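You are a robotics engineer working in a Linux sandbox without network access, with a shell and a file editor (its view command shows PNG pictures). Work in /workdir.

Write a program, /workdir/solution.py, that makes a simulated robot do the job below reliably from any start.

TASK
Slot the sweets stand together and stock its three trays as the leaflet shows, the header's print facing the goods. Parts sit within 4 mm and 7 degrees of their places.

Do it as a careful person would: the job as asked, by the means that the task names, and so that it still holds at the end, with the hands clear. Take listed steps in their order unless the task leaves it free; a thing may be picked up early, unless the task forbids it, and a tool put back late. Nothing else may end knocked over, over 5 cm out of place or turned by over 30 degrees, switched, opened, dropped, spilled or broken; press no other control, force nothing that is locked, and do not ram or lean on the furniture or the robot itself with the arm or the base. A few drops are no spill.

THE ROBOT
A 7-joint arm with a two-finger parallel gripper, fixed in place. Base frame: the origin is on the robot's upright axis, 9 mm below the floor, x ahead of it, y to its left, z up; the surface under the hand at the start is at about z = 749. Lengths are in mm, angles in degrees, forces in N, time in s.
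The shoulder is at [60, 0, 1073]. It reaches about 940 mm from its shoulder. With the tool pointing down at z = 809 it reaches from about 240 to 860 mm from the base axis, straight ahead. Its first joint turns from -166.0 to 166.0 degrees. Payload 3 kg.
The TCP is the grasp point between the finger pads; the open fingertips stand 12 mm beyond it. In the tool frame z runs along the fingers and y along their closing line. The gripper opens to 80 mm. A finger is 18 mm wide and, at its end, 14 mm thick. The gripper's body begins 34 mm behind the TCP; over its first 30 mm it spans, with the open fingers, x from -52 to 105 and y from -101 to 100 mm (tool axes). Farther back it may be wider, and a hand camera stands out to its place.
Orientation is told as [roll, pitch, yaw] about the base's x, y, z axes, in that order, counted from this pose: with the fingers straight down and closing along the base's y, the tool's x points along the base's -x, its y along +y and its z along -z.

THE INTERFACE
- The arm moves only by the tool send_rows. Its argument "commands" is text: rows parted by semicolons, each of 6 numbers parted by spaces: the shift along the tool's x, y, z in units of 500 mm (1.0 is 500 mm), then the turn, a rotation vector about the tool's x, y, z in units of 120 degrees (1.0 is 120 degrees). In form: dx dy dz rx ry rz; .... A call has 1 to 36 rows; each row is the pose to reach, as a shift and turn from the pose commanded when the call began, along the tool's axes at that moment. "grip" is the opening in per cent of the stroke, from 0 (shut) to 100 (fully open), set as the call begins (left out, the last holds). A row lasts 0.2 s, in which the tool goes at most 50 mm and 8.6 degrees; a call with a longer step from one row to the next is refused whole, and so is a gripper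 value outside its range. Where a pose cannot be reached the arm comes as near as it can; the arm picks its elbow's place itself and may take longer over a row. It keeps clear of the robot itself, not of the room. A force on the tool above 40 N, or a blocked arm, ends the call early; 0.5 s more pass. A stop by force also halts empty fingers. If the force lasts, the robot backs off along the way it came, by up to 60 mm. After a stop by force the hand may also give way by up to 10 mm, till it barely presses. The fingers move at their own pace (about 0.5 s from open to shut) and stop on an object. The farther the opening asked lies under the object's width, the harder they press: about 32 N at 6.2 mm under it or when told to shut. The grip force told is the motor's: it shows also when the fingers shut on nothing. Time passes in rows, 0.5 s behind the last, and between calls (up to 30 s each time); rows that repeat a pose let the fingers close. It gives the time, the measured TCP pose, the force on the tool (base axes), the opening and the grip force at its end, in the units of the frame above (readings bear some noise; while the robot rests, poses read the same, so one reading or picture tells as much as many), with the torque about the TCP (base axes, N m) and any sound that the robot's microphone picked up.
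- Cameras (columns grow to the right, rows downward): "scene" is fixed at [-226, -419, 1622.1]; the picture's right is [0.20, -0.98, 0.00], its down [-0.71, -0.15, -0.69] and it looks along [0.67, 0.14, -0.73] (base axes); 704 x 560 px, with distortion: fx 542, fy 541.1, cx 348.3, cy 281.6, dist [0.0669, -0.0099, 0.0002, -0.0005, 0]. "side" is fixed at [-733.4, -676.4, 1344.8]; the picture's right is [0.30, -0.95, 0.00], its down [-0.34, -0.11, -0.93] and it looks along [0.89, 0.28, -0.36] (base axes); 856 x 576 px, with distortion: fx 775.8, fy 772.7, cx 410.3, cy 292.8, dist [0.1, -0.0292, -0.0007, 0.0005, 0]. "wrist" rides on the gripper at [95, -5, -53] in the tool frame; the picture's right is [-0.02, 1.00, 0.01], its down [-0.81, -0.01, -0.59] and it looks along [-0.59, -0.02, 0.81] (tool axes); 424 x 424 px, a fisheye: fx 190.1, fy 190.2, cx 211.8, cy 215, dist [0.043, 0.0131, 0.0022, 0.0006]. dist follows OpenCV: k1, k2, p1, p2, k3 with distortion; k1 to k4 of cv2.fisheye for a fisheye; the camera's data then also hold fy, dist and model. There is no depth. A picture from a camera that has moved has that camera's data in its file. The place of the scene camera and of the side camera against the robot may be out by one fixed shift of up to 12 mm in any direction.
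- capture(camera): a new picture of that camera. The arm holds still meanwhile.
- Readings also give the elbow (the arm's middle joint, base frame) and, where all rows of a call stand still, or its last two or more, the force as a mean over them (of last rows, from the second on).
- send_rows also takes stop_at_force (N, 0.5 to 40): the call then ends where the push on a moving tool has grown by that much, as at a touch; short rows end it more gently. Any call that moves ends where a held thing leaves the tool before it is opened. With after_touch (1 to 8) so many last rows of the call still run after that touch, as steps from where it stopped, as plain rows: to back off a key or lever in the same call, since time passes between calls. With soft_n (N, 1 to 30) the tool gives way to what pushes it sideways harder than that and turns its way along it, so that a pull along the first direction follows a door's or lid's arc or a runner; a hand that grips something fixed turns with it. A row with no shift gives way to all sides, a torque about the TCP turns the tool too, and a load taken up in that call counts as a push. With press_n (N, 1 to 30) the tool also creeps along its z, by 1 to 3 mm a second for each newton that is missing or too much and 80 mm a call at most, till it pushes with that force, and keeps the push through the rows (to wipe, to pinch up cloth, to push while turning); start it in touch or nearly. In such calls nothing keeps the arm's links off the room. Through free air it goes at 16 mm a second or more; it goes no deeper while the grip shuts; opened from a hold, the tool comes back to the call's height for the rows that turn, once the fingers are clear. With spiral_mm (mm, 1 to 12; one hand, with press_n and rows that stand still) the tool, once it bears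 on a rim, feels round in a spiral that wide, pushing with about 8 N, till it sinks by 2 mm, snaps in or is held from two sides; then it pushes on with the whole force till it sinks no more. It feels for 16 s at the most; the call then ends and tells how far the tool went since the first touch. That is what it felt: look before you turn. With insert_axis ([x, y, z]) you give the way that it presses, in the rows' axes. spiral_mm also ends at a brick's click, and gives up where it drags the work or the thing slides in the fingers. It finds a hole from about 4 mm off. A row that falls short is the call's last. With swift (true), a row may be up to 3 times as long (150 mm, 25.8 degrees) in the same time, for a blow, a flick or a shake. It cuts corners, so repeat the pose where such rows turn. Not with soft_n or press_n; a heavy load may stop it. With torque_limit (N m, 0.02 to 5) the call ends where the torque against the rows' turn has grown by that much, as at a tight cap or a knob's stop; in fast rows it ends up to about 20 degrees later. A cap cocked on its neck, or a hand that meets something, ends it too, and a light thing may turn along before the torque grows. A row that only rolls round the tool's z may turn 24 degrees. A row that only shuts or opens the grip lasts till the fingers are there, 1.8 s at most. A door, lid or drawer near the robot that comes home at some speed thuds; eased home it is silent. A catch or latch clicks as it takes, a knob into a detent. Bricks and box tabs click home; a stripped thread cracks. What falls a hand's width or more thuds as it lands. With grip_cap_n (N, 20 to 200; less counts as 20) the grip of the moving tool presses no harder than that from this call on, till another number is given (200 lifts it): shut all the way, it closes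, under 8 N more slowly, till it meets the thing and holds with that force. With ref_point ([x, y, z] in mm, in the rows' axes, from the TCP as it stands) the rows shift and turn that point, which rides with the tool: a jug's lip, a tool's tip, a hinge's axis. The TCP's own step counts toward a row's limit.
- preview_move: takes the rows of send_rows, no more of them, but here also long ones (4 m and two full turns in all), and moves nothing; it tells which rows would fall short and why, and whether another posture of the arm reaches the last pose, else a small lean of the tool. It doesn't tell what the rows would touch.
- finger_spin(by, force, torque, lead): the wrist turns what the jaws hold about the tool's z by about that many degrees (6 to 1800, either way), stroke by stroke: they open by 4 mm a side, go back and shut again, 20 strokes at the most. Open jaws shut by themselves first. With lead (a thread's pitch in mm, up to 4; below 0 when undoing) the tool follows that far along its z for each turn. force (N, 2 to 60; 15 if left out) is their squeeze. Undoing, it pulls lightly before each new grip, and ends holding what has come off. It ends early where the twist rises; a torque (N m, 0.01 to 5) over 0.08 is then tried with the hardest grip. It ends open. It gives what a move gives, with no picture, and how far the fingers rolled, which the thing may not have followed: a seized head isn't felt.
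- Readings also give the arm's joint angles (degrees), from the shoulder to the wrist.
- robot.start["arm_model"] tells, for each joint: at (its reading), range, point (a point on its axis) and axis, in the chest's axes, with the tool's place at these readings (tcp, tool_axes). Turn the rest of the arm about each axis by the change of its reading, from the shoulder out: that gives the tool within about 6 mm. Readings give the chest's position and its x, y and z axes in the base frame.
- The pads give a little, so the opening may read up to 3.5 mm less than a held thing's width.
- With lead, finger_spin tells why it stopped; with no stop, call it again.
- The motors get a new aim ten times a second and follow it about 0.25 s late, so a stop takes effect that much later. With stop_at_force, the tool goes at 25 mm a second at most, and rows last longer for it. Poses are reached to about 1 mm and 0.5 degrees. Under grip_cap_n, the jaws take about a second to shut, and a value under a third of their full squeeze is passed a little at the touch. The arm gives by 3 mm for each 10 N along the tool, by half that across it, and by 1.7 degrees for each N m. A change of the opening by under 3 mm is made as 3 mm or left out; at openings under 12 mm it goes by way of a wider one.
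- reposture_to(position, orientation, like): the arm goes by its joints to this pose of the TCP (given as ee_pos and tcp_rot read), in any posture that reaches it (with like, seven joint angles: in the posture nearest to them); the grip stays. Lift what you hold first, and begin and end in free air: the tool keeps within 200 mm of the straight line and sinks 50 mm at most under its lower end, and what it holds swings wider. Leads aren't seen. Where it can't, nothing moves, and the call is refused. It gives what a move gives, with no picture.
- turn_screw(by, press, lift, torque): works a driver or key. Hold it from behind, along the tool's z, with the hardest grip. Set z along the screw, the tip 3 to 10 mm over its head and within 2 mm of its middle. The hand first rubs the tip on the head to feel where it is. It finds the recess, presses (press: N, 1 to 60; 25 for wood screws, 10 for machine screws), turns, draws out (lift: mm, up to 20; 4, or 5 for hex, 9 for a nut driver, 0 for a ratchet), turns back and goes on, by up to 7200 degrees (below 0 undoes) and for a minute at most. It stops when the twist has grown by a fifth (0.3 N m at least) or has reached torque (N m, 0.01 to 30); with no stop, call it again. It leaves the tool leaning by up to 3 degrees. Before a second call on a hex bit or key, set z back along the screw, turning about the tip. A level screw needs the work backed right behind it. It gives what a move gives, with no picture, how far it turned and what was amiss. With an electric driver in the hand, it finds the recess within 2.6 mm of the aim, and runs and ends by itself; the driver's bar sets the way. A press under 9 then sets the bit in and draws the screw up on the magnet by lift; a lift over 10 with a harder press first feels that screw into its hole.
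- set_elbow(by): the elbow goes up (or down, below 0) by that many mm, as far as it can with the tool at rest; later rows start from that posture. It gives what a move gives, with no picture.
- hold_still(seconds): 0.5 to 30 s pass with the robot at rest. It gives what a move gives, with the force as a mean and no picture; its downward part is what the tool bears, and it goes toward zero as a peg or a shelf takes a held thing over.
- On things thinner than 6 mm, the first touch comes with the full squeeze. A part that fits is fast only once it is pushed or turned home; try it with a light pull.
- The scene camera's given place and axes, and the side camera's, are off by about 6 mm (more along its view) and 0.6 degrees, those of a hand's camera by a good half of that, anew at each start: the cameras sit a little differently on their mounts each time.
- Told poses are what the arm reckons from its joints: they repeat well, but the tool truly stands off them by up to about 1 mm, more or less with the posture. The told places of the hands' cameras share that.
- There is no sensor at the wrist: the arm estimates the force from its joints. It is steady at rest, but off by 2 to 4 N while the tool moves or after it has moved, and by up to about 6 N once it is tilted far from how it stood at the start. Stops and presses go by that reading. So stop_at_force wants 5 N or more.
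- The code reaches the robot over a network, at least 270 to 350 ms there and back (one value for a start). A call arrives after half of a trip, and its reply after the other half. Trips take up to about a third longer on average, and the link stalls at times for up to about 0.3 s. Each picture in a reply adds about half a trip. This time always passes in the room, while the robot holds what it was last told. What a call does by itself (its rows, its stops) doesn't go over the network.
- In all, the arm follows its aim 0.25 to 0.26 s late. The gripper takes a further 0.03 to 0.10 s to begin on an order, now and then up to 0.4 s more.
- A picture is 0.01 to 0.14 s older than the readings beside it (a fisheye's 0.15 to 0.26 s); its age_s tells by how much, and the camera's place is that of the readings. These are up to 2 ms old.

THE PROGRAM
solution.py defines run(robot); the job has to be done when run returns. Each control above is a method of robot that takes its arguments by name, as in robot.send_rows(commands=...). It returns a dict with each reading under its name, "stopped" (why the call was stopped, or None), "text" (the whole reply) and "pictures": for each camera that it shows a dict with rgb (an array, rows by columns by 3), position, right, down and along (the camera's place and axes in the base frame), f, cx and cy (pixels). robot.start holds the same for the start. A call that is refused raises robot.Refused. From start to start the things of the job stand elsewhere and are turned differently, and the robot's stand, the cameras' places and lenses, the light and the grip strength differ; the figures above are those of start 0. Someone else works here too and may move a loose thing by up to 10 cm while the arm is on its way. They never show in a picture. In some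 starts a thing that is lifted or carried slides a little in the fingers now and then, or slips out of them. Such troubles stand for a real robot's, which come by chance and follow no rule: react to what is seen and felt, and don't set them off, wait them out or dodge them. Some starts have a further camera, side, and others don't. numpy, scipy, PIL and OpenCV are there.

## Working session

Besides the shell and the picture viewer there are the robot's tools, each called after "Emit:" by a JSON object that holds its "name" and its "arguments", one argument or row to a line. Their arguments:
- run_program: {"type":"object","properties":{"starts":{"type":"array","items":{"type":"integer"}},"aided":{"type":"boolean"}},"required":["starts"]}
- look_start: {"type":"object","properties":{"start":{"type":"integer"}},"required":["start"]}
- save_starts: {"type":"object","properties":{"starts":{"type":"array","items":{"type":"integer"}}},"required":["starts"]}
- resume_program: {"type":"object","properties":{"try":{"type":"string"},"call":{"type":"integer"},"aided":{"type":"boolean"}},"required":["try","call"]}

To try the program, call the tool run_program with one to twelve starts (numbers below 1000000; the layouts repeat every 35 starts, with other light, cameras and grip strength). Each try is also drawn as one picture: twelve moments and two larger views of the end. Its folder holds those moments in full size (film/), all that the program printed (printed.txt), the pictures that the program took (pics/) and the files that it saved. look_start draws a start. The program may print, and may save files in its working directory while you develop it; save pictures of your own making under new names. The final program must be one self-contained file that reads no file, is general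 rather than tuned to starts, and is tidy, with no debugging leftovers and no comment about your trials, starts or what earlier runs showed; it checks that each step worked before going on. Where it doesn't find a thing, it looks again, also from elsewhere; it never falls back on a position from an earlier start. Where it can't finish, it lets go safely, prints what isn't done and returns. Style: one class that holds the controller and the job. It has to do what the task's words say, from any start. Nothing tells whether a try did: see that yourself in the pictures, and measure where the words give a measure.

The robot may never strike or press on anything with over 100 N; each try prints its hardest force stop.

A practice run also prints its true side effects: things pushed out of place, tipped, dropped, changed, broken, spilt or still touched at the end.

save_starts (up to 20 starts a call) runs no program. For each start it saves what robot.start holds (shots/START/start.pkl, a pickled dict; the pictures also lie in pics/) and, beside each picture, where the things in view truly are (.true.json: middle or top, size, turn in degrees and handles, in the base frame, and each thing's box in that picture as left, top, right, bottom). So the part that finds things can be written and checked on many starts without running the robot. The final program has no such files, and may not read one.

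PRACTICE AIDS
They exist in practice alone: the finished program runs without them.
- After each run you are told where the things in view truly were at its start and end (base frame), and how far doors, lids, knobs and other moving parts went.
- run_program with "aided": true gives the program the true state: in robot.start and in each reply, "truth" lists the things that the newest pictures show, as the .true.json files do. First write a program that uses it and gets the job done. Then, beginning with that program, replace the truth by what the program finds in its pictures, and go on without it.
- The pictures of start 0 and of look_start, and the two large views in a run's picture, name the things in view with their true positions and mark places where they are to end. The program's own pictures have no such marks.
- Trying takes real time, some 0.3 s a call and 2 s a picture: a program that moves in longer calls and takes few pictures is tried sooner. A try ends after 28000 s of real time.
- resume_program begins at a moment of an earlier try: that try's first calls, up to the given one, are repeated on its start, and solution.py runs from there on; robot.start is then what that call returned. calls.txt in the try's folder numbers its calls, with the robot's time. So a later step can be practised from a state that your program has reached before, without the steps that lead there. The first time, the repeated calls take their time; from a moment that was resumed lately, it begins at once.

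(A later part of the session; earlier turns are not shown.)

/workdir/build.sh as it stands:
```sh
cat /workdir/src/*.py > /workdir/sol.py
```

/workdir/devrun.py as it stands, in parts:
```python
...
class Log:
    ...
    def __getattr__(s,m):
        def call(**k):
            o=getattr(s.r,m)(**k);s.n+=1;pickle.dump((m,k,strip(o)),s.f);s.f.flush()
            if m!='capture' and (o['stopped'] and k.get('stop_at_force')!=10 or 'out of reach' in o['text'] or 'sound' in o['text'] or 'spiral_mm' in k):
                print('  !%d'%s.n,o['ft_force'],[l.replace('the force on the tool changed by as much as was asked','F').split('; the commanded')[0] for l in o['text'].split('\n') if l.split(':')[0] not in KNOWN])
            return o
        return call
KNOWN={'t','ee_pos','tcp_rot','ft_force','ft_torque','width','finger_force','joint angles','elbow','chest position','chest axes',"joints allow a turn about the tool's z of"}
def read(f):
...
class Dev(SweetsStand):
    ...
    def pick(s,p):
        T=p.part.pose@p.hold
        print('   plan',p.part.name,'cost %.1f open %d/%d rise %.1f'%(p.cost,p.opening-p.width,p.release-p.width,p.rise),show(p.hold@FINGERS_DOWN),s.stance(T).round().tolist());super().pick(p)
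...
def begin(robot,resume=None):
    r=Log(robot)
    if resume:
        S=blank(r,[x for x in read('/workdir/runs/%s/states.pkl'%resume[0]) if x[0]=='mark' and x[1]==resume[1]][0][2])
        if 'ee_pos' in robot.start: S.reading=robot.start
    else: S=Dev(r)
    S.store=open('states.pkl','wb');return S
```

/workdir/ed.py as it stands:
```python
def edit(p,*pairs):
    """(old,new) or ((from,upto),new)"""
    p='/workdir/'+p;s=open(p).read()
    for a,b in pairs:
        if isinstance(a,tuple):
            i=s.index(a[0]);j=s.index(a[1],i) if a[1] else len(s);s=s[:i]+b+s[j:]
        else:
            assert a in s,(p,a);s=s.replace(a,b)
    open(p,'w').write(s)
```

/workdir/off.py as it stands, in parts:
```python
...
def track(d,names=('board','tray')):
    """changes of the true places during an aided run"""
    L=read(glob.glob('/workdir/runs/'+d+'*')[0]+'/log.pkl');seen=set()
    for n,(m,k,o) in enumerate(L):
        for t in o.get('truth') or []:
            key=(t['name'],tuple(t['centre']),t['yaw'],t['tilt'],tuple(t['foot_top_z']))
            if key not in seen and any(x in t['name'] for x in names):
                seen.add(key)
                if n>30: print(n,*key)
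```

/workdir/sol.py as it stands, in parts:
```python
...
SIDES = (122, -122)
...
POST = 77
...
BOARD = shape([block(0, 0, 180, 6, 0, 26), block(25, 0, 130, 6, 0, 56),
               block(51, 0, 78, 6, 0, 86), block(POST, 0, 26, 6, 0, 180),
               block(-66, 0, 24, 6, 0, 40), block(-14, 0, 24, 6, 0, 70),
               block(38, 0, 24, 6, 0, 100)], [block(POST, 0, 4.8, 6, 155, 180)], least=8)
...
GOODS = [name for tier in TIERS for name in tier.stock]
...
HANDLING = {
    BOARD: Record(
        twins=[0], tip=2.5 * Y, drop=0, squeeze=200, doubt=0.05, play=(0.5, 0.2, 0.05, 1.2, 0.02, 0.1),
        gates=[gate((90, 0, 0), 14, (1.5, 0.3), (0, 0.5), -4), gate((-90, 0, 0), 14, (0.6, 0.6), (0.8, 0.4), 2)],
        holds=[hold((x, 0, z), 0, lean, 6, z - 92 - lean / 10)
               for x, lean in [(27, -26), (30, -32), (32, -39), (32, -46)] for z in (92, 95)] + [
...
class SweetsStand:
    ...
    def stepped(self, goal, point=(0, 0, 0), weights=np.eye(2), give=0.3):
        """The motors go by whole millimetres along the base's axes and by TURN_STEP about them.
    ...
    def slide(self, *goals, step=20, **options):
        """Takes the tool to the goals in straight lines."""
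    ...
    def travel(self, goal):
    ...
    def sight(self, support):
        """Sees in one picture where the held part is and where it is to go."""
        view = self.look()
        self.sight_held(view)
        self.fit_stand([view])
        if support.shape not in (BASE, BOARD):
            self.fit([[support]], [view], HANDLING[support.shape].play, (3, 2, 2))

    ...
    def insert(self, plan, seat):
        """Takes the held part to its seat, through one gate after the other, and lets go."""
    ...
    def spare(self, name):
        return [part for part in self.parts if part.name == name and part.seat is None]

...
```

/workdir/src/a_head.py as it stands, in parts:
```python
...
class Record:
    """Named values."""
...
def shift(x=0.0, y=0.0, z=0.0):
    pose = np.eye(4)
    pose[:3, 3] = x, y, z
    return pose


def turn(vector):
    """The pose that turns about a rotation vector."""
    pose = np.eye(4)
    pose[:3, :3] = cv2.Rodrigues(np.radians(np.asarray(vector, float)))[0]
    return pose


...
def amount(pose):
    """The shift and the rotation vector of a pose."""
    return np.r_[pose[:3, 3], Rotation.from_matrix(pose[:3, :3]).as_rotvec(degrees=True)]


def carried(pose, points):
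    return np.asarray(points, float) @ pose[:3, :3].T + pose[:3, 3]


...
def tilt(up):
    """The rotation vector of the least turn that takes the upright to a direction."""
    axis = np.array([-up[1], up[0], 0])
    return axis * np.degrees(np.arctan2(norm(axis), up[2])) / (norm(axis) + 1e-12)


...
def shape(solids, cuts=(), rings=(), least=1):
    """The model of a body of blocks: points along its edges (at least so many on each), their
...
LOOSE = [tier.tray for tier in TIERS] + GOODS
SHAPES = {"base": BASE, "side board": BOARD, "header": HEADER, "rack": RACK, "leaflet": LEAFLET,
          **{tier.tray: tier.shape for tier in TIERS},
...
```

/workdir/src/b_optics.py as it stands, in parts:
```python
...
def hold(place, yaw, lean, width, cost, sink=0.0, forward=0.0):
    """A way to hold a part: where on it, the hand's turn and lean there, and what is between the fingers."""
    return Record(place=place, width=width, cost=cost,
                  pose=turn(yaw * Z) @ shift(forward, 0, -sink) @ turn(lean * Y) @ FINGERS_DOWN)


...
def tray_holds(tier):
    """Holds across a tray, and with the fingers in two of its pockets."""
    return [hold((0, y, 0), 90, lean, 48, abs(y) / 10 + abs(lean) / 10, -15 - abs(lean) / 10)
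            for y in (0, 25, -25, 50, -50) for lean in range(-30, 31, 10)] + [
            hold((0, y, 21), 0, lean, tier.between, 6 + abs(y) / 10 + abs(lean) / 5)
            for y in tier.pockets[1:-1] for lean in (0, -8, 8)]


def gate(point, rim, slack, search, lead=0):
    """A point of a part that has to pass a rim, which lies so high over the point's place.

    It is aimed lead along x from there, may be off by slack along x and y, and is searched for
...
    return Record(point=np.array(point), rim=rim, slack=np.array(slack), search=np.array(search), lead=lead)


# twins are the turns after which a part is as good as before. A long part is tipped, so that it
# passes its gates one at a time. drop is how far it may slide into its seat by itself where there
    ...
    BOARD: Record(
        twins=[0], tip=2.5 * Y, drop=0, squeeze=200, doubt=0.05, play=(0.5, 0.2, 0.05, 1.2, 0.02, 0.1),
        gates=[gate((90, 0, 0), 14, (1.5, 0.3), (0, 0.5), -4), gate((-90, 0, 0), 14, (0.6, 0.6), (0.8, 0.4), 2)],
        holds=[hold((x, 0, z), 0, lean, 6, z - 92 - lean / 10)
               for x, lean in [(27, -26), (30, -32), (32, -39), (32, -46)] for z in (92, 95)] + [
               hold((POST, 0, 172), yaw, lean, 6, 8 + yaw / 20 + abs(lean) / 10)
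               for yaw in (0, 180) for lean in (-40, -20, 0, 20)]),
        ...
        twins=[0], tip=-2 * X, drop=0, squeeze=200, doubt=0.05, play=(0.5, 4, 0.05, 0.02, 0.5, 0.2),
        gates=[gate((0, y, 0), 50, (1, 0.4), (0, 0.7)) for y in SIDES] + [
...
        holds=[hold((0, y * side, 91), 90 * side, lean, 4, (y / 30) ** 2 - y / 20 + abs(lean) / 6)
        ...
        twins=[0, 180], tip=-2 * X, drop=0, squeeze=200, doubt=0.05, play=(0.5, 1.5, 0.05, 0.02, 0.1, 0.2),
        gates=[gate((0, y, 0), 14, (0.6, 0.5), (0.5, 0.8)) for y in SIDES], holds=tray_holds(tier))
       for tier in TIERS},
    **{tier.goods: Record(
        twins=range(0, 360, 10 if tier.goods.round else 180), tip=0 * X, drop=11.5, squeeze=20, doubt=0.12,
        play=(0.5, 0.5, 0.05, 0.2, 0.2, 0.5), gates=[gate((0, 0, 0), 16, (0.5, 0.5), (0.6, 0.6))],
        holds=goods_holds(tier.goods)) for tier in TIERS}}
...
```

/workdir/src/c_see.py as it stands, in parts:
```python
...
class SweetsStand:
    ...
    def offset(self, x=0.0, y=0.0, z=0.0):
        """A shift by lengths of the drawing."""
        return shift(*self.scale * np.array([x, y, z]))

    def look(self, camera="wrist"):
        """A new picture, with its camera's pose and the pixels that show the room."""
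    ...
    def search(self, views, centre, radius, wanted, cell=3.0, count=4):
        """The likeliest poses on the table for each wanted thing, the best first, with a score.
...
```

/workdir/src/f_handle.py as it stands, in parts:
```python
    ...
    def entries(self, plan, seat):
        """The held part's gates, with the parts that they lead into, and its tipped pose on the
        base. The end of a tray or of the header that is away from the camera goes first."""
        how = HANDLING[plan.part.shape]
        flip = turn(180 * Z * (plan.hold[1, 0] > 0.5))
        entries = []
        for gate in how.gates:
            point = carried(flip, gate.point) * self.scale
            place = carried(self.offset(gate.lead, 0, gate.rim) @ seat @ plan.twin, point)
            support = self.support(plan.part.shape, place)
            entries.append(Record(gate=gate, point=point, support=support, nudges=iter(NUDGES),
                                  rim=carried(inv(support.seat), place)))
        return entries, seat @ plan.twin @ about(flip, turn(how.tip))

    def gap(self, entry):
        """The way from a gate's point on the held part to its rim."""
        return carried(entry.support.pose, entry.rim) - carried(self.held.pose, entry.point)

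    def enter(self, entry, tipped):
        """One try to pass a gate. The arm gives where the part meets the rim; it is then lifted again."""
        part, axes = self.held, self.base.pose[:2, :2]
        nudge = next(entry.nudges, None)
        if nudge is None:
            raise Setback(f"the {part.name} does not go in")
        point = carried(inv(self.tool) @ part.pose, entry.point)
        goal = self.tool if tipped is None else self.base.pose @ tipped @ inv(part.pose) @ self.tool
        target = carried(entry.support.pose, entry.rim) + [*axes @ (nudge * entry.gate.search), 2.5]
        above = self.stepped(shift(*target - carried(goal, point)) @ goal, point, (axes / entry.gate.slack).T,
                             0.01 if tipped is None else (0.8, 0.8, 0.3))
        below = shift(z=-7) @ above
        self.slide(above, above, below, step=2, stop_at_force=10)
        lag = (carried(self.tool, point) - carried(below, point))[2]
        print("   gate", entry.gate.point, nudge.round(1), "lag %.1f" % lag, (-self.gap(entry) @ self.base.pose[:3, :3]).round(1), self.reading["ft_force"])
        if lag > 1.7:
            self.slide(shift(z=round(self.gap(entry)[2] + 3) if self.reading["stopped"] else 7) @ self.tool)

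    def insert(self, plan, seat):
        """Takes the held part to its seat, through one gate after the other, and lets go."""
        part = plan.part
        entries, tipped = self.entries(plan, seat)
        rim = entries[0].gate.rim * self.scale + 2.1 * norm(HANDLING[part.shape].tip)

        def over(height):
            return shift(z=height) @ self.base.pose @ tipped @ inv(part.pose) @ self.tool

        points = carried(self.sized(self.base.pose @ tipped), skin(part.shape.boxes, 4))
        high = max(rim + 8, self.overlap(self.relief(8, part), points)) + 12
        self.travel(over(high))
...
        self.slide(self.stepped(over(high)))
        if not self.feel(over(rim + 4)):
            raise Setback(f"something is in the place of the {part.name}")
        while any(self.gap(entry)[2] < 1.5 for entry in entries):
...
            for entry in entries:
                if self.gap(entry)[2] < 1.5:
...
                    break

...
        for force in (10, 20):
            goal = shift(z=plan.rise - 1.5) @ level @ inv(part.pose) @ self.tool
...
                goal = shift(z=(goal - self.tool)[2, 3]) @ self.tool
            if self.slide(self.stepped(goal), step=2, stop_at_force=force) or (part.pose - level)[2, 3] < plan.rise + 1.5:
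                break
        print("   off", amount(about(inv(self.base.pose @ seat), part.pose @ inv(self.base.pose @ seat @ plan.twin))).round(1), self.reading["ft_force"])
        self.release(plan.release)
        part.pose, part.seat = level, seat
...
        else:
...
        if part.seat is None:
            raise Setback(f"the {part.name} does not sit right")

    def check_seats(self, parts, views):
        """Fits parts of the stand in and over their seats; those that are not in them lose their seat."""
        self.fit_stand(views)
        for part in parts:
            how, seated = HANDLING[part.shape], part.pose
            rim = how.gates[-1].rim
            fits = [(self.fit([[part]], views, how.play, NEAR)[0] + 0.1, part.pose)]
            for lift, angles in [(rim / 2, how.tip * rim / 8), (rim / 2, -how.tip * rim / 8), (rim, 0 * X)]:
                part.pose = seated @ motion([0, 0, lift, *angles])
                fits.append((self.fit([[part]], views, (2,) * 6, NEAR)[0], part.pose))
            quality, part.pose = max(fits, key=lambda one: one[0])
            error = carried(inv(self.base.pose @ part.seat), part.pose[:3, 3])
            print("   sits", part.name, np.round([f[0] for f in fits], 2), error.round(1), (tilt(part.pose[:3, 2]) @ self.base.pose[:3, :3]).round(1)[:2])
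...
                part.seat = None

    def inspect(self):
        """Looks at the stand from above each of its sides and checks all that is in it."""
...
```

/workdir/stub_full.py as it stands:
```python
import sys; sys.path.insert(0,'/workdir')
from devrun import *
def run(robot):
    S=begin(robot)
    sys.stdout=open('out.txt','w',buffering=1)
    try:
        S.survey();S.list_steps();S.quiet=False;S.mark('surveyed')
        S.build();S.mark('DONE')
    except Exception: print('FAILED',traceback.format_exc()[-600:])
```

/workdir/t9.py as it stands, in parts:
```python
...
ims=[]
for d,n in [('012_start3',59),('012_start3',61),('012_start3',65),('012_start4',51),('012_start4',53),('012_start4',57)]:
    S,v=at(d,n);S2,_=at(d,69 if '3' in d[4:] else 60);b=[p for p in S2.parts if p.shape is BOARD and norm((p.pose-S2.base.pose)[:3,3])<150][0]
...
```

View /workdir/v/a.png

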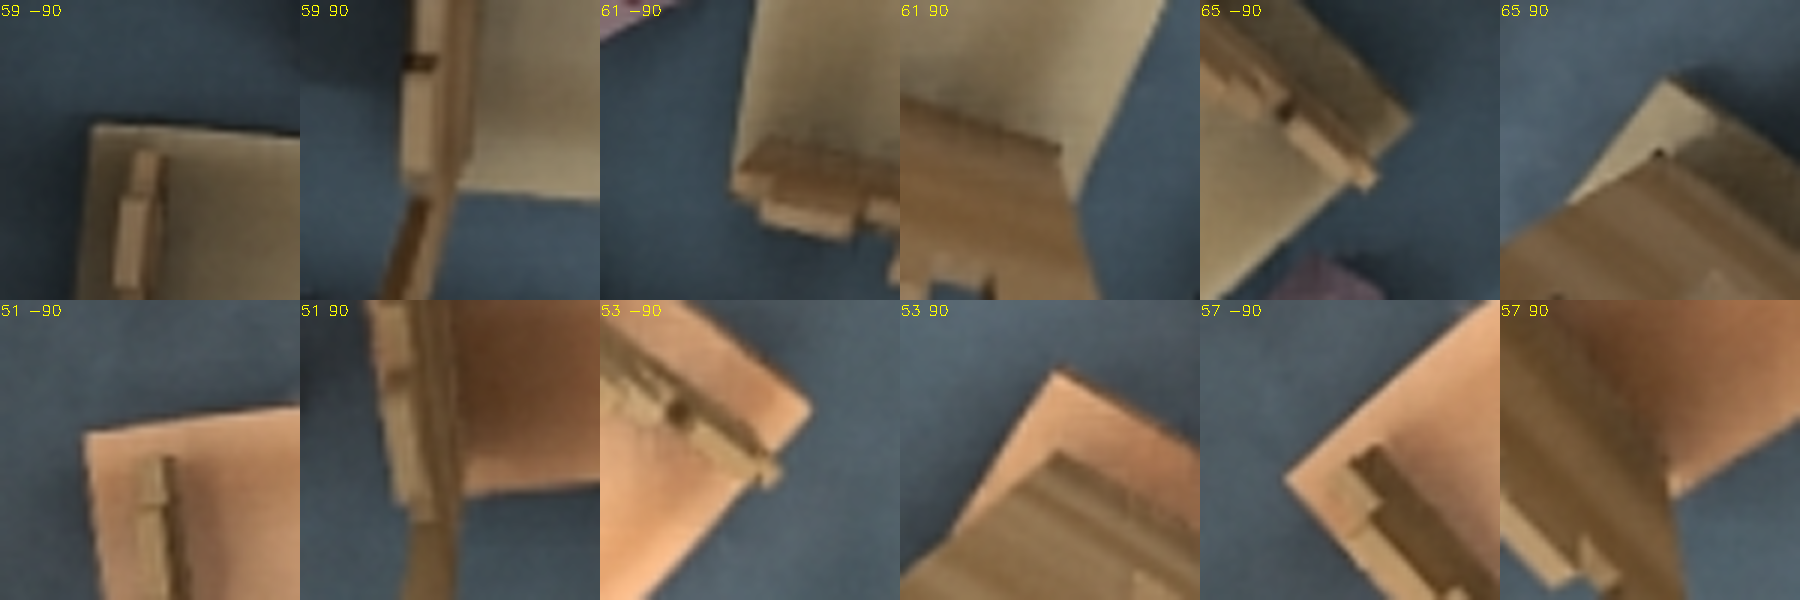

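```bash
cd /workdir; cat > solution.py <<'E'
import sys; sys.path.insert(0,'/workdir')
from devrun import *
def run(robot):
    S=begin(robot,('012_start4',27))
    sys.stdout=open('out.txt','w',buffering=1)
    try:
        seat=S.steps[0][1][1]
        plan=min([p for q in S.spare('side board') if (p:=S.plan(q,S.base.pose@seat))],key=lambda p:p.cost)
        S.pick(plan);S.slide(shift(z=25)@S.tool,step=6);part=plan.part
        over=lambda h,x=0,a=0:S.base.pose@seat@shift(x,0,h)@turn(a*Y)@inv(part.pose)@S.tool
        def rep(tag):
            e=amount(inv(S.base.pose@seat)@part.pose);R=S.base.pose[:3,:3]
            t=[t for t in S.reading['truth'] if 'board' in t['name']];t=min(t,key=lambda t:norm(t['centre']-part.pose[:3,3]))
            f=lambda a,n=1:' '.join('%.*f'%(n,x) for x in a)
            print(tag,'|',f(e),'| F',f(S.reading['ft_force']@R),'| T',f(S.reading['ft_torque']@R),'|',t['tilt'],f(t['foot_top_z'],0))
        def go(d,tag):
            S.slide(shift(*np.round(S.base.pose[:3,:3]@d))@S.tool,step=2);rep(tag)
        S.travel(over(35));S.sight(S.base);S.slide(S.stepped(over(20)));S.sight(S.base)
        W=(S.base.pose[:2,:2]/[.4,.3]).T
        for x,a,h in [(0,0,17),(-5,2.5,21)]:
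            S.slide(S.stepped(over(h,x,a),(inv(S.tool)@part.pose)[:3,3],W,(.8,.8,.2)));rep('above')
            for i in range(9 if a==0 else 5): go([0,0,-2],'down')
            S.sight(S.base);rep('seen')
            if a:
                for i in range(4): go([2,0,0],'back');S.sight(S.base);rep('seen')
            for i in range(6): go([0,0,4],'up')
            S.sight(S.base);rep('seen')
    except Exception: print('FAILED',traceback.format_exc()[-600:])
E
```

```text
(no output)
```

Emit:
{"name": "resume_program", "arguments": {
  "try": "012_start4",
  "call": 27,
  "aided": true
}}

```text
start 4: the program ran to its end; ended at 168 s after 52 calls; force stops 0; side effects: st side0 is still touched; picture: runs/013_start4/film.png
truly, at the start (base frame, mm): side board middle [172.0, 747.0, 841.0], turned 39.0 degrees; side board middle [199.0, 769.0, 841.0], turned 39.0 degrees; white stand tray middle [69.0, 642.0, 757.0], turned -42.0 degrees; mint gum pack middle [641.0, 468.0, 776.0], turned -127.0 degrees; mint gum pack middle [369.0, 145.0, 776.0], turned -47.0 degrees; lemon drop pack middle [739.0, 251.0, 776.0], turned 76.0 degrees; cherry drop pack middle [613.0, -27.0, 776.0], turned -87.0 degrees; cherry drop pack middle [568.0, 182.0, 776.0], turned -40.0 degrees; black stand tray middle [47.0, 557.0, 757.0], turned -46.0 degrees; hazelnut tube middle [191.0, 421.0, 784.0], turned -11.0 degrees; peanut tube middle [428.0, 147.0, 784.0], turned 109.0 degrees; raisin tube middle [625.0, 262.0, 784.0], turned -79.0 degrees; peanut tube middle [645.0, 109.0, 784.0], turned -127.0 degrees; hazelnut tube middle [778.0, 152.0, 784.0], turned 139.0 degrees; brown stand tray middle [115.0, 708.0, 757.0], turned -46.0 degrees; rose delight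 pack middle [485.0, 299.0, 783.0], turned 148.0 degrees
truly, at the end (base frame, mm): side board middle [388.0, 611.0, 872.0], turned -82.0 degrees; side board middle [199.0, 769.0, 841.0], turned 39.0 degrees; white stand tray middle [69.0, 642.0, 757.0], turned -42.0 degrees; mint gum pack middle [641.0, 468.0, 776.0], turned -127.0 degrees; mint gum pack middle [369.0, 145.0, 776.0], turned -47.0 degrees; lemon drop pack middle [739.0, 251.0, 776.0], turned 76.0 degrees; cherry drop pack middle [613.0, -27.0, 776.0], turned -87.0 degrees; cherry drop pack middle [568.0, 182.0, 776.0], turned -40.0 degrees; black stand tray middle [47.0, 557.0, 757.0], turned -46.0 degrees; hazelnut tube middle [191.0, 421.0, 784.0], turned -11.0 degrees; peanut tube middle [428.0, 147.0, 784.0], turned 109.0 degrees; raisin tube middle [625.0, 262.0, 784.0], turned -79.0 degrees; peanut tube middle [645.0, 109.0, 784.0], turned -127.0 degrees; hazelnut tube middle [778.0, 152.0, 784.0], turned 139.0 degrees; brown stand tray middle [115.0, 708.0, 757.0], turned -46.0 degrees; rose delight pack middle [485.0, 299.0, 783.0], turned 148.0 degrees
```

```bash
cd /workdir; cat runs/013*/out.txt
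```

```text
   plan side board cost 16.3 open 12/10 rise 0.0 [26.9, 0.0, 94.6, 0.0, -26.0, 0.0] [774.0, 83.0, -227.0, 19.0, -18.0, 46.0]
   width 5.6 6.0 34.4
   SLID 10 [2.3, -0.0, 5.5, 0.0, -0.4, -0.1]
   SLID 12 [0.9, -0.0, -0.8, -0.0, -1.1, -0.0]
above | -0.6 -1.0 16.6 -0.7 0.1 -0.3 | F -1.9 -1.3 -0.8 | T 0.0 -0.3 0.1 | 1 765 947
down | -0.2 -0.5 15.1 -0.7 0.1 -0.3 | F -1.7 -1.1 -0.6 | T 0.1 -0.2 0.1 | 1 763 945
down | -0.1 -0.3 12.7 -0.7 0.1 -0.3 | F -1.7 -1.4 0.4 | T 0.1 -0.3 0.1 | 1 761 943
down | -0.2 -0.4 11.3 -0.7 0.1 -0.3 | F -1.3 -1.2 1.5 | T 0.1 -0.4 0.1 | 1 760 942
down | -0.2 -0.5 9.9 -0.7 0.2 -0.3 | F -0.7 -1.1 1.7 | T 0.1 -0.3 0.2 | 1 758 940
down | 0.0 -0.6 8.1 -0.7 0.2 -0.3 | F -0.6 -0.7 2.8 | T -0.1 -0.3 0.1 | 1 756 939
down | -0.0 -0.3 6.0 -0.7 0.2 -0.3 | F -0.5 -0.9 3.6 | T -0.0 -0.2 0.1 | 1 754 936
down | -0.1 -0.3 4.3 -0.7 0.2 -0.3 | F -0.5 -1.0 3.6 | T 0.1 -0.2 0.1 | 1 753 935
down | 0.2 -0.5 1.9 -0.7 0.2 -0.3 | F -0.7 -1.3 3.0 | T 0.2 -0.2 0.1 | 1 750 932
down | 0.1 -0.3 1.5 -0.7 0.1 -0.3 | F -1.7 -1.8 5.1 | T 0.1 -0.3 0.1 | 1 750 932
seen | -0.2 -0.2 2.0 -0.7 0.1 -0.1 | F -1.7 -1.8 5.1 | T 0.1 -0.3 0.1 | 1 750 932
up | 0.1 -0.6 2.4 -0.7 0.0 -0.1 | F -2.2 -1.0 -3.8 | T 0.2 -0.4 0.0 | 1 751 933
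up | 0.5 -0.4 6.7 -0.7 0.0 -0.1 | F -1.7 -1.6 -5.3 | T 0.0 -0.3 0.1 | 1 755 937
up | 0.7 -0.6 11.5 -0.6 -0.1 -0.2 | F -0.9 -0.6 -2.8 | T 0.1 -0.5 -0.1 | 1 760 942
up | 0.0 -0.6 14.5 -0.7 0.1 -0.1 | F -2.6 -0.3 -3.4 | T -0.0 -0.4 -0.1 | 1 763 945
up | 0.4 -0.8 19.1 -0.7 0.1 -0.1 | F -1.1 -0.2 -2.7 | T 0.0 -0.4 -0.1 | 1 768 949
up | 0.1 -0.9 22.8 -0.7 0.1 -0.1 | F -1.1 -0.0 -3.0 | T 0.0 -0.3 0.0 | 1 771 953
seen | -0.1 -0.4 23.0 -0.6 0.0 -0.1 | F -1.1 -0.0 -3.0 | T 0.0 -0.3 0.0 | 1 771 953
above | -5.5 0.1 21.2 0.6 3.3 0.0 | F -1.5 -1.7 -1.5 | T 0.1 -0.4 0.1 | 4 764 956
down | -5.8 0.5 20.0 0.7 3.1 0.0 | F -2.0 -1.6 2.0 | T 0.2 -0.3 0.2 | 4 764 954
down | -5.8 1.2 19.5 0.6 2.8 0.0 | F -2.2 -2.8 5.5 | T 0.1 -0.4 0.1 | 3 764 953
down | -6.2 1.8 19.1 0.7 2.8 0.0 | F -3.6 -3.0 8.5 | T 0.1 -0.4 0.1 | 3 764 952
down | -7.4 2.2 18.5 0.7 2.8 0.1 | F -5.0 -2.8 10.2 | T 0.1 -0.4 0.0 | 2 764 950
down | -6.0 1.3 16.5 0.4 2.7 0.2 | F -5.1 -2.3 12.3 | T -0.1 -0.4 0.3 | 0 764 943
   SLID 37 [0.5, -0.0, -0.0, 0.0, -3.5, -0.1]
seen | -0.8 1.2 14.6 0.4 -0.8 0.3 | F -5.1 -2.3 12.3 | T -0.1 -0.4 0.3 | 0 764 943
back | -0.3 1.4 14.4 0.5 -0.6 0.2 | F -7.0 -2.2 12.3 | T -0.1 -0.4 0.1 | 0 764 943
seen | -0.3 1.5 14.6 0.4 -0.7 0.3 | F -7.0 -2.2 12.3 | T -0.1 -0.4 0.1 | 0 764 943
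back | 1.0 1.2 14.6 0.5 -0.6 0.4 | F -7.2 -2.6 12.3 | T 0.1 -0.3 0.2 | 0 764 943
seen | 1.2 1.2 14.6 0.6 -0.7 0.3 | F -7.2 -2.6 12.3 | T 0.1 -0.3 0.2 | 0 764 943
back | 2.9 0.6 14.5 0.6 -0.6 0.4 | F -8.2 -2.7 11.2 | T 0.3 -0.4 0.1 | 1 764 943
seen | 2.6 0.9 14.7 0.6 -0.7 0.4 | F -8.2 -2.7 11.2 | T 0.3 -0.4 0.1 | 1 764 943
back | 4.7 0.3 14.3 0.6 -0.6 0.4 | F -6.4 -1.9 10.7 | T 0.2 -0.3 0.1 | 1 764 943
seen | 4.5 0.4 14.5 0.6 -0.7 0.5 | F -6.4 -1.9 10.7 | T 0.2 -0.3 0.1 | 1 764 943
up | 5.1 -0.3 14.5 0.5 -0.5 0.5 | F -4.9 -1.5 4.7 | T 0.2 -0.3 0.1 | 1 764 943
up | 5.6 -2.1 16.1 0.3 -0.4 0.4 | F -2.5 -2.4 -1.4 | T 0.2 -0.3 -0.0 | 1 766 945
up | 5.6 -1.9 20.2 0.3 -0.4 0.4 | F -2.0 -2.0 -2.7 | T 0.2 -0.3 -0.1 | 1 770 949
up | 6.1 -2.1 24.6 0.3 -0.4 0.4 | F -1.3 -1.2 -3.0 | T 0.1 -0.3 -0.1 | 1 774 954
up | 6.1 -2.0 28.9 0.3 -0.4 0.4 | F -2.2 -1.4 -3.2 | T 0.0 -0.3 0.0 | 1 778 958
up | 5.8 -2.0 32.5 0.3 -0.4 0.4 | F -2.0 -0.8 -4.0 | T -0.1 -0.4 -0.1 | 1 782 962
seen | 5.9 -1.7 32.8 0.4 -0.4 0.4 | F -2.0 -0.8 -4.0 | T -0.1 -0.4 -0.1 | 1 782 962
```

```bash
cd /workdir; cat > solution.py <<'E'
import sys; sys.path.insert(0,'/workdir')
from devrun import *
def run(robot):
    S=begin(robot,('012_start4',27));S.quiet=True
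    sys.stdout=open('out.txt','w',buffering=1)
    try:
        HANDLING[BOARD].holds=[hold((x,0,z),0,lean,6,z-84-lean/10) for x,z,lean in [(20,84,-20),(22,86,-26),(24,89,-26),(27,92,-26)]]
        seat=S.steps[0][1][1]
        plan=min([p for q in S.spare('side board') if (p:=S.plan(q,S.base.pose@seat))],key=lambda p:p.cost)
        S.pick(plan);S.slide(shift(z=25)@S.tool,step=6);part=plan.part
        over=lambda h,x=0,y=0:S.base.pose@seat@shift(x,y,h)@inv(part.pose)@S.tool
        f=lambda a,n=1:' '.join('%.*f'%(n,x) for x in a)
        ends=lambda:carried(inv(S.base.pose@seat)@part.pose,[[-90,0,0],[90,0,0]])-[[-90,0,0],[90,0,0]]
        S.travel(over(35));S.sight(S.base);S.slide(S.stepped(over(20)));S.sight(S.base)
        W=(S.base.pose[:2,:2]/[.4,.3]).T
        for x,y in [(x,-.3) for x in np.arange(-2.4,2.5,.4)]+[(0,y) for y in np.arange(-2,2.1,.4)]:
            S.slide(S.stepped(over(16.5,x,y),(inv(S.tool)@part.pose)[:3,3],W,(.8,.8,.2)));e=ends();F=S.reading['ft_force'][2]
            S.slide(shift(z=-8)@S.tool,step=2);g=ends()
            print('x',f(e[:1,0]),'y',f(e[:,1]),'z',f(e[:,2]),'| lag',f(g[:,2]-e[:,2]+8),'dxy',f((g-e).mean(0)[:2]),'F %.1f'%(S.reading['ft_force'][2]))
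            S.slide(shift(z=10)@S.tool);S.sight(S.base)
    except Exception: print('FAILED',traceback.format_exc()[-600:])
E
```

```text
(no output)
```

Emit:
{"name": "resume_program", "arguments": {
  "try": "012_start4",
  "call": 27,
  "aided": true
}}

```text
start 4: the program ran to its end; ended at 242 s after 108 calls; force stops 0; side effects: st side0 is still touched; picture: runs/014_start4/film.png
truly, at the start (base frame, mm): side board middle [172.0, 747.0, 841.0], turned 39.0 degrees; side board middle [199.0, 769.0, 841.0], turned 39.0 degrees; white stand tray middle [69.0, 642.0, 757.0], turned -42.0 degrees; mint gum pack middle [641.0, 468.0, 776.0], turned -127.0 degrees; mint gum pack middle [369.0, 145.0, 776.0], turned -47.0 degrees; lemon drop pack middle [739.0, 251.0, 776.0], turned 76.0 degrees; cherry drop pack middle [613.0, -27.0, 776.0], turned -87.0 degrees; cherry drop pack middle [568.0, 182.0, 776.0], turned -40.0 degrees; black stand tray middle [47.0, 557.0, 757.0], turned -46.0 degrees; hazelnut tube middle [191.0, 421.0, 784.0], turned -11.0 degrees; peanut tube middle [428.0, 147.0, 784.0], turned 109.0 degrees; raisin tube middle [625.0, 262.0, 784.0], turned -79.0 degrees; peanut tube middle [645.0, 109.0, 784.0], turned -127.0 degrees; hazelnut tube middle [778.0, 152.0, 784.0], turned 139.0 degrees; brown stand tray middle [115.0, 708.0, 757.0], turned -46.0 degrees; rose delight pack middle [485.0, 299.0, 783.0], turned 148.0 degrees
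truly, at the end (base frame, mm): side board middle [378.0, 613.0, 859.0], turned -82.0 degrees; side board middle [199.0, 769.0, 841.0], turned 39.0 degrees; white stand tray middle [69.0, 642.0, 757.0], turned -42.0 degrees; mint gum pack middle [641.0, 468.0, 776.0], turned -127.0 degrees; mint gum pack middle [369.0, 145.0, 776.0], turned -47.0 degrees; lemon drop pack middle [739.0, 251.0, 776.0], turned 76.0 degrees; cherry drop pack middle [613.0, -27.0, 776.0], turned -87.0 degrees; cherry drop pack middle [568.0, 182.0, 776.0], turned -40.0 degrees; black stand tray middle [47.0, 557.0, 757.0], turned -46.0 degrees; hazelnut tube middle [191.0, 421.0, 784.0], turned -11.0 degrees; peanut tube middle [428.0, 147.0, 784.0], turned 109.0 degrees; raisin tube middle [625.0, 262.0, 784.0], turned -79.0 degrees; peanut tube middle [645.0, 109.0, 784.0], turned -127.0 degrees; hazelnut tube middle [778.0, 152.0, 784.0], turned 139.0 degrees; brown stand tray middle [115.0, 708.0, 757.0], turned -46.0 degrees; rose delight pack middle [485.0, 299.0, 783.0], turned 148.0 degrees
```

```bash
cd /workdir; cat runs/014*/out.txt
```

```text
   plan side board cost 14.7 open 6/10 rise 0.0 [19.9, 0.0, 83.6, 0.0, -20.0, 0.0] [769.0, 83.0, -238.0, 15.0, -14.0, 47.0]
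   width 5.6 6.0 34.8
x -3.3 y -0.1 -0.2 z 17.1 15.9 | lag 2.6 2.0 dxy 1.6 0.3 F 5.0
   SLID 16 [0.3, -0.0, -0.4, 0.0, 0.6, -0.1]
x -1.5 y -1.1 -1.7 z 16.0 16.3 | lag 5.7 6.0 dxy 0.3 0.9 F 7.3
x -1.1 y 0.6 -0.2 z 16.8 15.8 | lag 2.4 1.8 dxy -0.1 0.1 F 2.4
x -1.8 y -0.3 -0.6 z 17.3 15.2 | lag 2.7 1.7 dxy 0.0 0.2 F 5.0
x 0.1 y -0.0 -0.6 z 15.8 16.2 | lag 2.6 2.9 dxy -0.3 0.2 F 3.6
x -0.3 y -1.2 -0.5 z 16.2 16.7 | lag 2.3 2.6 dxy 0.1 0.3 F 4.2
x -0.3 y -1.3 -0.9 z 16.4 15.5 | lag 2.6 3.6 dxy 0.1 1.0 F 6.0
x 0.6 y -0.8 -0.2 z 16.4 16.9 | lag 2.0 2.6 dxy 0.1 0.6 F 3.8
x 1.7 y -0.5 0.1 z 16.5 16.9 | lag 2.3 3.3 dxy -0.7 0.3 F 5.0
x 0.7 y -0.2 0.3 z 17.3 15.9 | lag 2.7 4.0 dxy 0.5 0.7 F 5.2
x 1.2 y 0.1 0.5 z 17.0 17.0 | lag 2.2 3.2 dxy -0.1 0.5 F 4.2
x 1.9 y -0.2 0.7 z 16.1 16.2 | lag 3.5 4.8 dxy -0.2 0.3 F 4.7
x 2.1 y -0.2 -0.8 z 16.2 14.6 | lag 5.3 6.6 dxy 0.6 0.9 F 8.6
x 0.2 y -2.1 -2.5 z 15.6 16.6 | lag 5.6 5.6 dxy 0.8 0.5 F 9.9
x -0.2 y -2.4 -2.7 z 15.8 16.7 | lag 5.7 5.4 dxy 0.6 0.7 F 6.5
x -0.2 y -1.1 -1.4 z 16.4 16.6 | lag 5.0 5.3 dxy 0.2 1.1 F 7.8
x 0.2 y -0.4 -0.9 z 16.8 15.0 | lag 4.8 6.7 dxy -0.1 0.8 F 10.8
x -0.6 y -0.9 -1.3 z 17.3 17.0 | lag 4.6 4.9 dxy 0.5 0.8 F 8.3
x -0.1 y -0.6 -1.0 z 16.4 15.1 | lag 5.5 6.5 dxy 0.7 0.9 F 11.6
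x -0.2 y 1.1 0.6 z 16.2 17.6 | lag 4.8 4.2 dxy 0.4 0.1 F 7.7
x 0.6 y 0.3 -0.0 z 17.1 15.6 | lag 2.8 3.8 dxy 0.1 -0.2 F 4.0
x 0.4 y 0.7 0.6 z 18.0 16.5 | lag 1.6 2.6 dxy -0.0 -0.1 F 6.0
x -0.1 y 1.4 1.2 z 17.2 17.0 | lag 4.6 4.9 dxy 0.4 0.3 F 8.0
x 0.7 y 2.3 1.8 z 15.4 17.3 | lag 5.4 4.8 dxy -0.3 0.2 F 9.3
   SLID 108 [-0.1, 0.1, -0.8, -0.0, 0.4, 0.0]
```

```bash
cd /workdir
python - <<'E'
from ed import edit
edit('src/b_optics.py',
(("def gate(","# twins are"),'''def gate(point, rim, depth, slack, search):
    """A point of a part that has to get by depth past a rim, which lies so high over the point's
    place. It may be off by slack along x and y, and the way in is searched in steps of search."""
    return Record(point=np.array(point), rim=rim, depth=depth, slack=np.array(slack), search=np.array(search))


'''),
("twins=[0], tip=2.5 * Y,","twins=[0], tip=0 * X,"),
(("        gates=[gate((90, 0, 0)","               hold((POST"),'''        gates=[gate((0, 0, 0), 14, 7.5, (1.2, 0.4), (0.4, 0.6))], askew=4 * Y,
        holds=[hold((x, 0, z), 0, lean, 6, (z - 84) * 0.7 - lean / 10)
               for x, lean in [(20, -20), (23, -26), (27, -26), (30, -32), (32, -39), (32, -46)]
               for z in (84, 88, 92, 94)] + [
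'''),
("gate((0, y, 0), 50, (1, 0.4), (0, 0.7))","gate((0, y, 0), 50, 5.5, (1, 0.4), (0, 0.7))"),
("gate((0, y, 25), 25, (0.3, 1), (0.6, 0)) for y in SIDES],","gate((0, y, 25), 25, 5.5, (0.3, 1), (0.6, 0)) for y in SIDES], askew=6 * X,"),
("gate((0, y, 0), 14, (0.6, 0.5), (0.5, 0.8)) for y in SIDES], holds=tray_holds(tier))\n       for","gate((0, y, 0), 14, 5.5, (0.6, 0.5), (0.5, 0.8)) for y in SIDES], askew=3.3 * X,\n        holds=tray_holds(tier)) for"),
("gate((0, 0, 0), 16, (0.5, 0.5), (0.6, 0.6))],","gate((0, 0, 0), 16, 4.5, (0.5, 0.5), (0.6, 0.6))], askew=4 * Y,"))
edit('src/f_handle.py',
("self.offset(gate.lead, 0, gate.rim)","self.offset(z=gate.rim)"),
("(0.8, 0.8, 0.3))","(0.5, 0.5, 0.3))"),
(("        below = shift(z=-7)","    def insert("),'''        stroke = entry.gate.depth + 2.5
        self.slide(above, above, shift(z=-stroke) @ above, step=2, stop_at_force=2 * entry.gate.depth)
        print("   gate", entry.gate.point[1:], nudge.round(1), self.passed(entry), (-self.gap(entry) @ self.base.pose[:3, :3]).round(1), "stop" if self.reading["stopped"] else self.reading["ft_force"][2])
        if not self.passed(entry):
            self.slide(shift(z=round(self.gap(entry)[2] + 4) if self.reading["stopped"] else stroke + 1) @ self.tool)

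'''),
("    def enter(",'''    def passed(self, entry):
        return self.gap(entry)[2] > entry.gate.depth / 2

    def enter('''),
(("        while any(self.gap(entry)","        print(\"   off\""),'''        while not all(map(self.passed, entries)):
            self.sight(entries[0].support)
            entry = next((entry for entry in entries if not self.passed(entry)), entries[-1])
            self.enter(entry, tipped if entry is entries[0] else None)

        level = self.base.pose @ seat @ plan.twin
        level[:2, 3] = part.pose[:2, 3]
        for force in (10, 22):
            goal = shift(z=plan.rise - (1.5 if part.name in GOODS else 3)) @ level @ inv(part.pose) @ self.tool
            if len(entries) == 1:
                goal = shift(z=round((goal - self.tool)[2, 3])) @ self.tool
            if (self.slide(self.stepped(goal, (inv(self.tool) @ part.pose)[:3, 3]), step=2, stop_at_force=force)
                    or (part.pose - level)[2, 3] < plan.rise + 1):
                break
'''),
("        if len(entries) > 1:\n            self.inspect()\n        else:\n            self.check_seats([part], [self.look()])\n","        if part.name in GOODS:\n            self.check_seats([part], [self.look()])\n        else:\n            self.inspect()\n"),
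("[(rim / 2, how.tip * rim / 8), (rim / 2, -how.tip * rim / 8), (rim, 0 * X)]","[(rim / 2, how.askew), (rim / 2, -how.askew), (rim, 0 * X)]"),
("""            if quality < 0.55 or norm(error[:2]) > 7 or abs(error[2]) > 2.5 or norm(tilt(part.pose[:3, 2])) > 5:
""","""            highest = abs(error[2]) + abs(part.pose[2, :2]) @ part.shape.size[:2] / 2
            if quality < 0.55 or norm(error[:2]) > 7 or highest > 3.5 or norm(tilt(part.pose[:3, 2])) > 5:
"""))
E
sh build.sh; cp stub_full.py solution.py; python -c "import sol"
```

```text
(no output)
```

Emit:
{"name": "run_program", "arguments": {
  "starts": [1,4,5],
  "aided": true
}}

```text
start 1: the program ran to its end; ended at 1223 s after 512 calls; force stops 0; side effects: none; picture: runs/015_start1/film.png
truly, at the start (base frame, mm): side board middle [712.0, 428.0, 833.0], turned 34.0 degrees; side board middle [739.0, 447.0, 833.0], turned 34.0 degrees; white stand tray middle [400.0, 507.0, 753.0], turned -71.0 degrees; mint gum pack middle [763.0, 104.0, 772.0], turned -37.0 degrees; mint gum pack middle [560.0, -359.0, 772.0], turned 134.0 degrees; lemon drop pack middle [752.0, -6.0, 772.0], turned -13.0 degrees; cherry drop pack middle [575.0, -28.0, 772.0], turned -1.0 degrees; cherry drop pack middle [726.0, -388.0, 772.0], turned 67.0 degrees; black stand tray middle [325.0, 454.0, 753.0], turned -77.0 degrees; hazelnut tube middle [511.0, -171.0, 779.0], turned 53.0 degrees; peanut tube middle [748.0, -292.0, 779.0], turned 61.0 degrees; raisin tube middle [494.0, -77.0, 779.0], turned -138.0 degrees; peanut tube middle [569.0, -81.0, 779.0], turned -7.0 degrees; hazelnut tube middle [658.0, -234.0, 779.0], turned -48.0 degrees; brown stand tray middle [521.0, 505.0, 753.0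], turned -92.0 degrees; rose delight pack middle [660.0, -65.0, 779.0], turned -136.0 degrees
truly, at the end (base frame, mm): side board middle [609.0, 57.0, 832.0], turned -93.0 degrees; side board middle [620.0, 289.0, 832.0], turned -93.0 degrees; white stand tray middle [552.0, 176.0, 782.0], turned -93.0 degrees; mint gum pack middle [554.0, 218.0, 805.0], turned -93.0 degrees; mint gum pack middle [556.0, 261.0, 805.0], turned 87.0 degrees; lemon drop pack middle [551.0, 175.0, 805.0], turned 87.0 degrees; cherry drop pack middle [547.0, 90.0, 805.0], turned 87.0 degrees; cherry drop pack middle [550.0, 133.0, 805.0], turned -93.0 degrees; black stand tray middle [601.0, 173.0, 810.0], turned -93.0 degrees; hazelnut tube middle [597.0, 88.0, 841.0], turned 111.0 degrees; peanut tube middle [604.0, 216.0, 841.0], turned 128.0 degrees; raisin tube middle [602.0, 173.0, 841.0], turned -91.0 degrees; peanut tube middle [599.0, 130.0, 841.0], turned 41.0 degrees; hazelnut tube middle [605.0, 258.0, 841.0], turned -1.0 degrees; brown stand tray middle [651.0, 172.0, 839.0], turned -93.0 degrees; rose delight pack middle [660.0, -65.0, 779.0], turned -136.0 degrees

start 4: the program ran to its end; ended at 309 s after 124 calls; force stops 0; side effects: st brown is still touched; picture: runs/015_start4/film.png
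truly, at the start (base frame, mm): side board middle [172.0, 747.0, 841.0], turned 39.0 degrees; side board middle [199.0, 769.0, 841.0], turned 39.0 degrees; white stand tray middle [69.0, 642.0, 757.0], turned -42.0 degrees; mint gum pack middle [641.0, 468.0, 776.0], turned -127.0 degrees; mint gum pack middle [369.0, 145.0, 776.0], turned -47.0 degrees; lemon drop pack middle [739.0, 251.0, 776.0], turned 76.0 degrees; cherry drop pack middle [613.0, -27.0, 776.0], turned -87.0 degrees; cherry drop pack middle [568.0, 182.0, 776.0], turned -40.0 degrees; black stand tray middle [47.0, 557.0, 757.0], turned -46.0 degrees; hazelnut tube middle [191.0, 421.0, 784.0], turned -11.0 degrees; peanut tube middle [428.0, 147.0, 784.0], turned 109.0 degrees; raisin tube middle [625.0, 262.0, 784.0], turned -79.0 degrees; peanut tube middle [645.0, 109.0, 784.0], turned -127.0 degrees; hazelnut tube middle [778.0, 152.0, 784.0], turned 139.0 degrees; brown stand tray middle [115.0, 708.0, 757.0], turned -46.0 degrees; rose delight pack middle [485.0, 299.0, 783.0], turned 148.0 degrees
truly, at the end (base frame, mm): side board middle [413.0, 371.0, 840.0], turned -82.0 degrees; side board middle [379.0, 612.0, 840.0], turned -82.0 degrees; white stand tray middle [331.0, 482.0, 786.0], turned -82.0 degrees; mint gum pack middle [641.0, 468.0, 776.0], turned -127.0 degrees; mint gum pack middle [369.0, 145.0, 776.0], turned -47.0 degrees; lemon drop pack middle [739.0, 251.0, 776.0], turned 76.0 degrees; cherry drop pack middle [613.0, -27.0, 776.0], turned -87.0 degrees; cherry drop pack middle [568.0, 182.0, 776.0], turned -40.0 degrees; black stand tray middle [382.0, 489.0, 816.0], turned -82.0 degrees; hazelnut tube middle [191.0, 421.0, 784.0], turned -11.0 degrees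; peanut tube middle [428.0, 147.0, 784.0], turned 109.0 degrees; raisin tube middle [625.0, 262.0, 784.0], turned -79.0 degrees; peanut tube middle [645.0, 109.0, 784.0], turned -127.0 degrees; hazelnut tube middle [778.0, 152.0, 784.0], turned 139.0 degrees; brown stand tray middle [433.0, 497.0, 965.0], turned -82.0 degrees; rose delight pack middle [485.0, 299.0, 783.0], turned 148.0 degrees

start 5: the program ran to its end; ended at 238 s after 90 calls; force stops 0; side effects: st side0 is still touched; picture: runs/015_start5/film.png
truly, at the start (base frame, mm): side board middle [651.0, 311.0, 828.0], turned -18.0 degrees; side board middle [683.0, 301.0, 828.0], turned -18.0 degrees; white stand tray middle [601.0, 341.0, 747.0], turned 72.0 degrees; mint gum pack middle [339.0, 142.0, 765.0], turned -129.0 degrees; mint gum pack middle [325.0, -333.0, 765.0], turned 64.0 degrees; lemon drop pack middle [385.0, -353.0, 765.0], turned -102.0 degrees; cherry drop pack middle [316.0, 59.0, 765.0], turned 17.0 degrees; cherry drop pack middle [246.0, -307.0, 765.0], turned 39.0 degrees; black stand tray middle [393.0, 344.0, 747.0], turned 70.0 degrees; hazelnut tube middle [301.0, -268.0, 773.0], turned 106.0 degrees; peanut tube middle [598.0, -250.0, 773.0], turned -41.0 degrees; raisin tube middle [529.0, -275.0, 773.0], turned -55.0 degrees; peanut tube middle [565.0, -309.0, 773.0], turned -115.0 degrees; hazelnut tube middle [299.0, 4.0, 773.0], turned 113.0 degrees; brown stand tray middle [484.0, 350.0, 747.0], turned 71.0 degrees; rose delight pack middle [243.0, -431.0, 773.0], turned -56.0 degrees
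truly, at the end (base frame, mm): side board middle [535.0, 154.0, 858.0], turned 87.0 degrees; side board middle [683.0, 301.0, 828.0], turned -18.0 degrees; white stand tray middle [601.0, 341.0, 747.0], turned 72.0 degrees; mint gum pack middle [339.0, 142.0, 765.0], turned -129.0 degrees; mint gum pack middle [325.0, -333.0, 765.0], turned 64.0 degrees; lemon drop pack middle [385.0, -353.0, 765.0], turned -102.0 degrees; cherry drop pack middle [316.0, 59.0, 765.0], turned 17.0 degrees; cherry drop pack middle [246.0, -307.0, 765.0], turned 39.0 degrees; black stand tray middle [393.0, 344.0, 747.0], turned 70.0 degrees; hazelnut tube middle [301.0, -268.0, 773.0], turned 106.0 degrees; peanut tube middle [598.0, -250.0, 773.0], turned -41.0 degrees; raisin tube middle [529.0, -275.0, 773.0], turned -55.0 degrees; peanut tube middle [565.0, -309.0, 773.0], turned -115.0 degrees; hazelnut tube middle [299.0, 4.0, 773.0], turned 113.0 degrees; brown stand tray middle [484.0, 350.0, 747.0], turned 71.0 degrees; rose delight pack middle [243.0, -431.0, 773.0], turned -56.0 degrees
```

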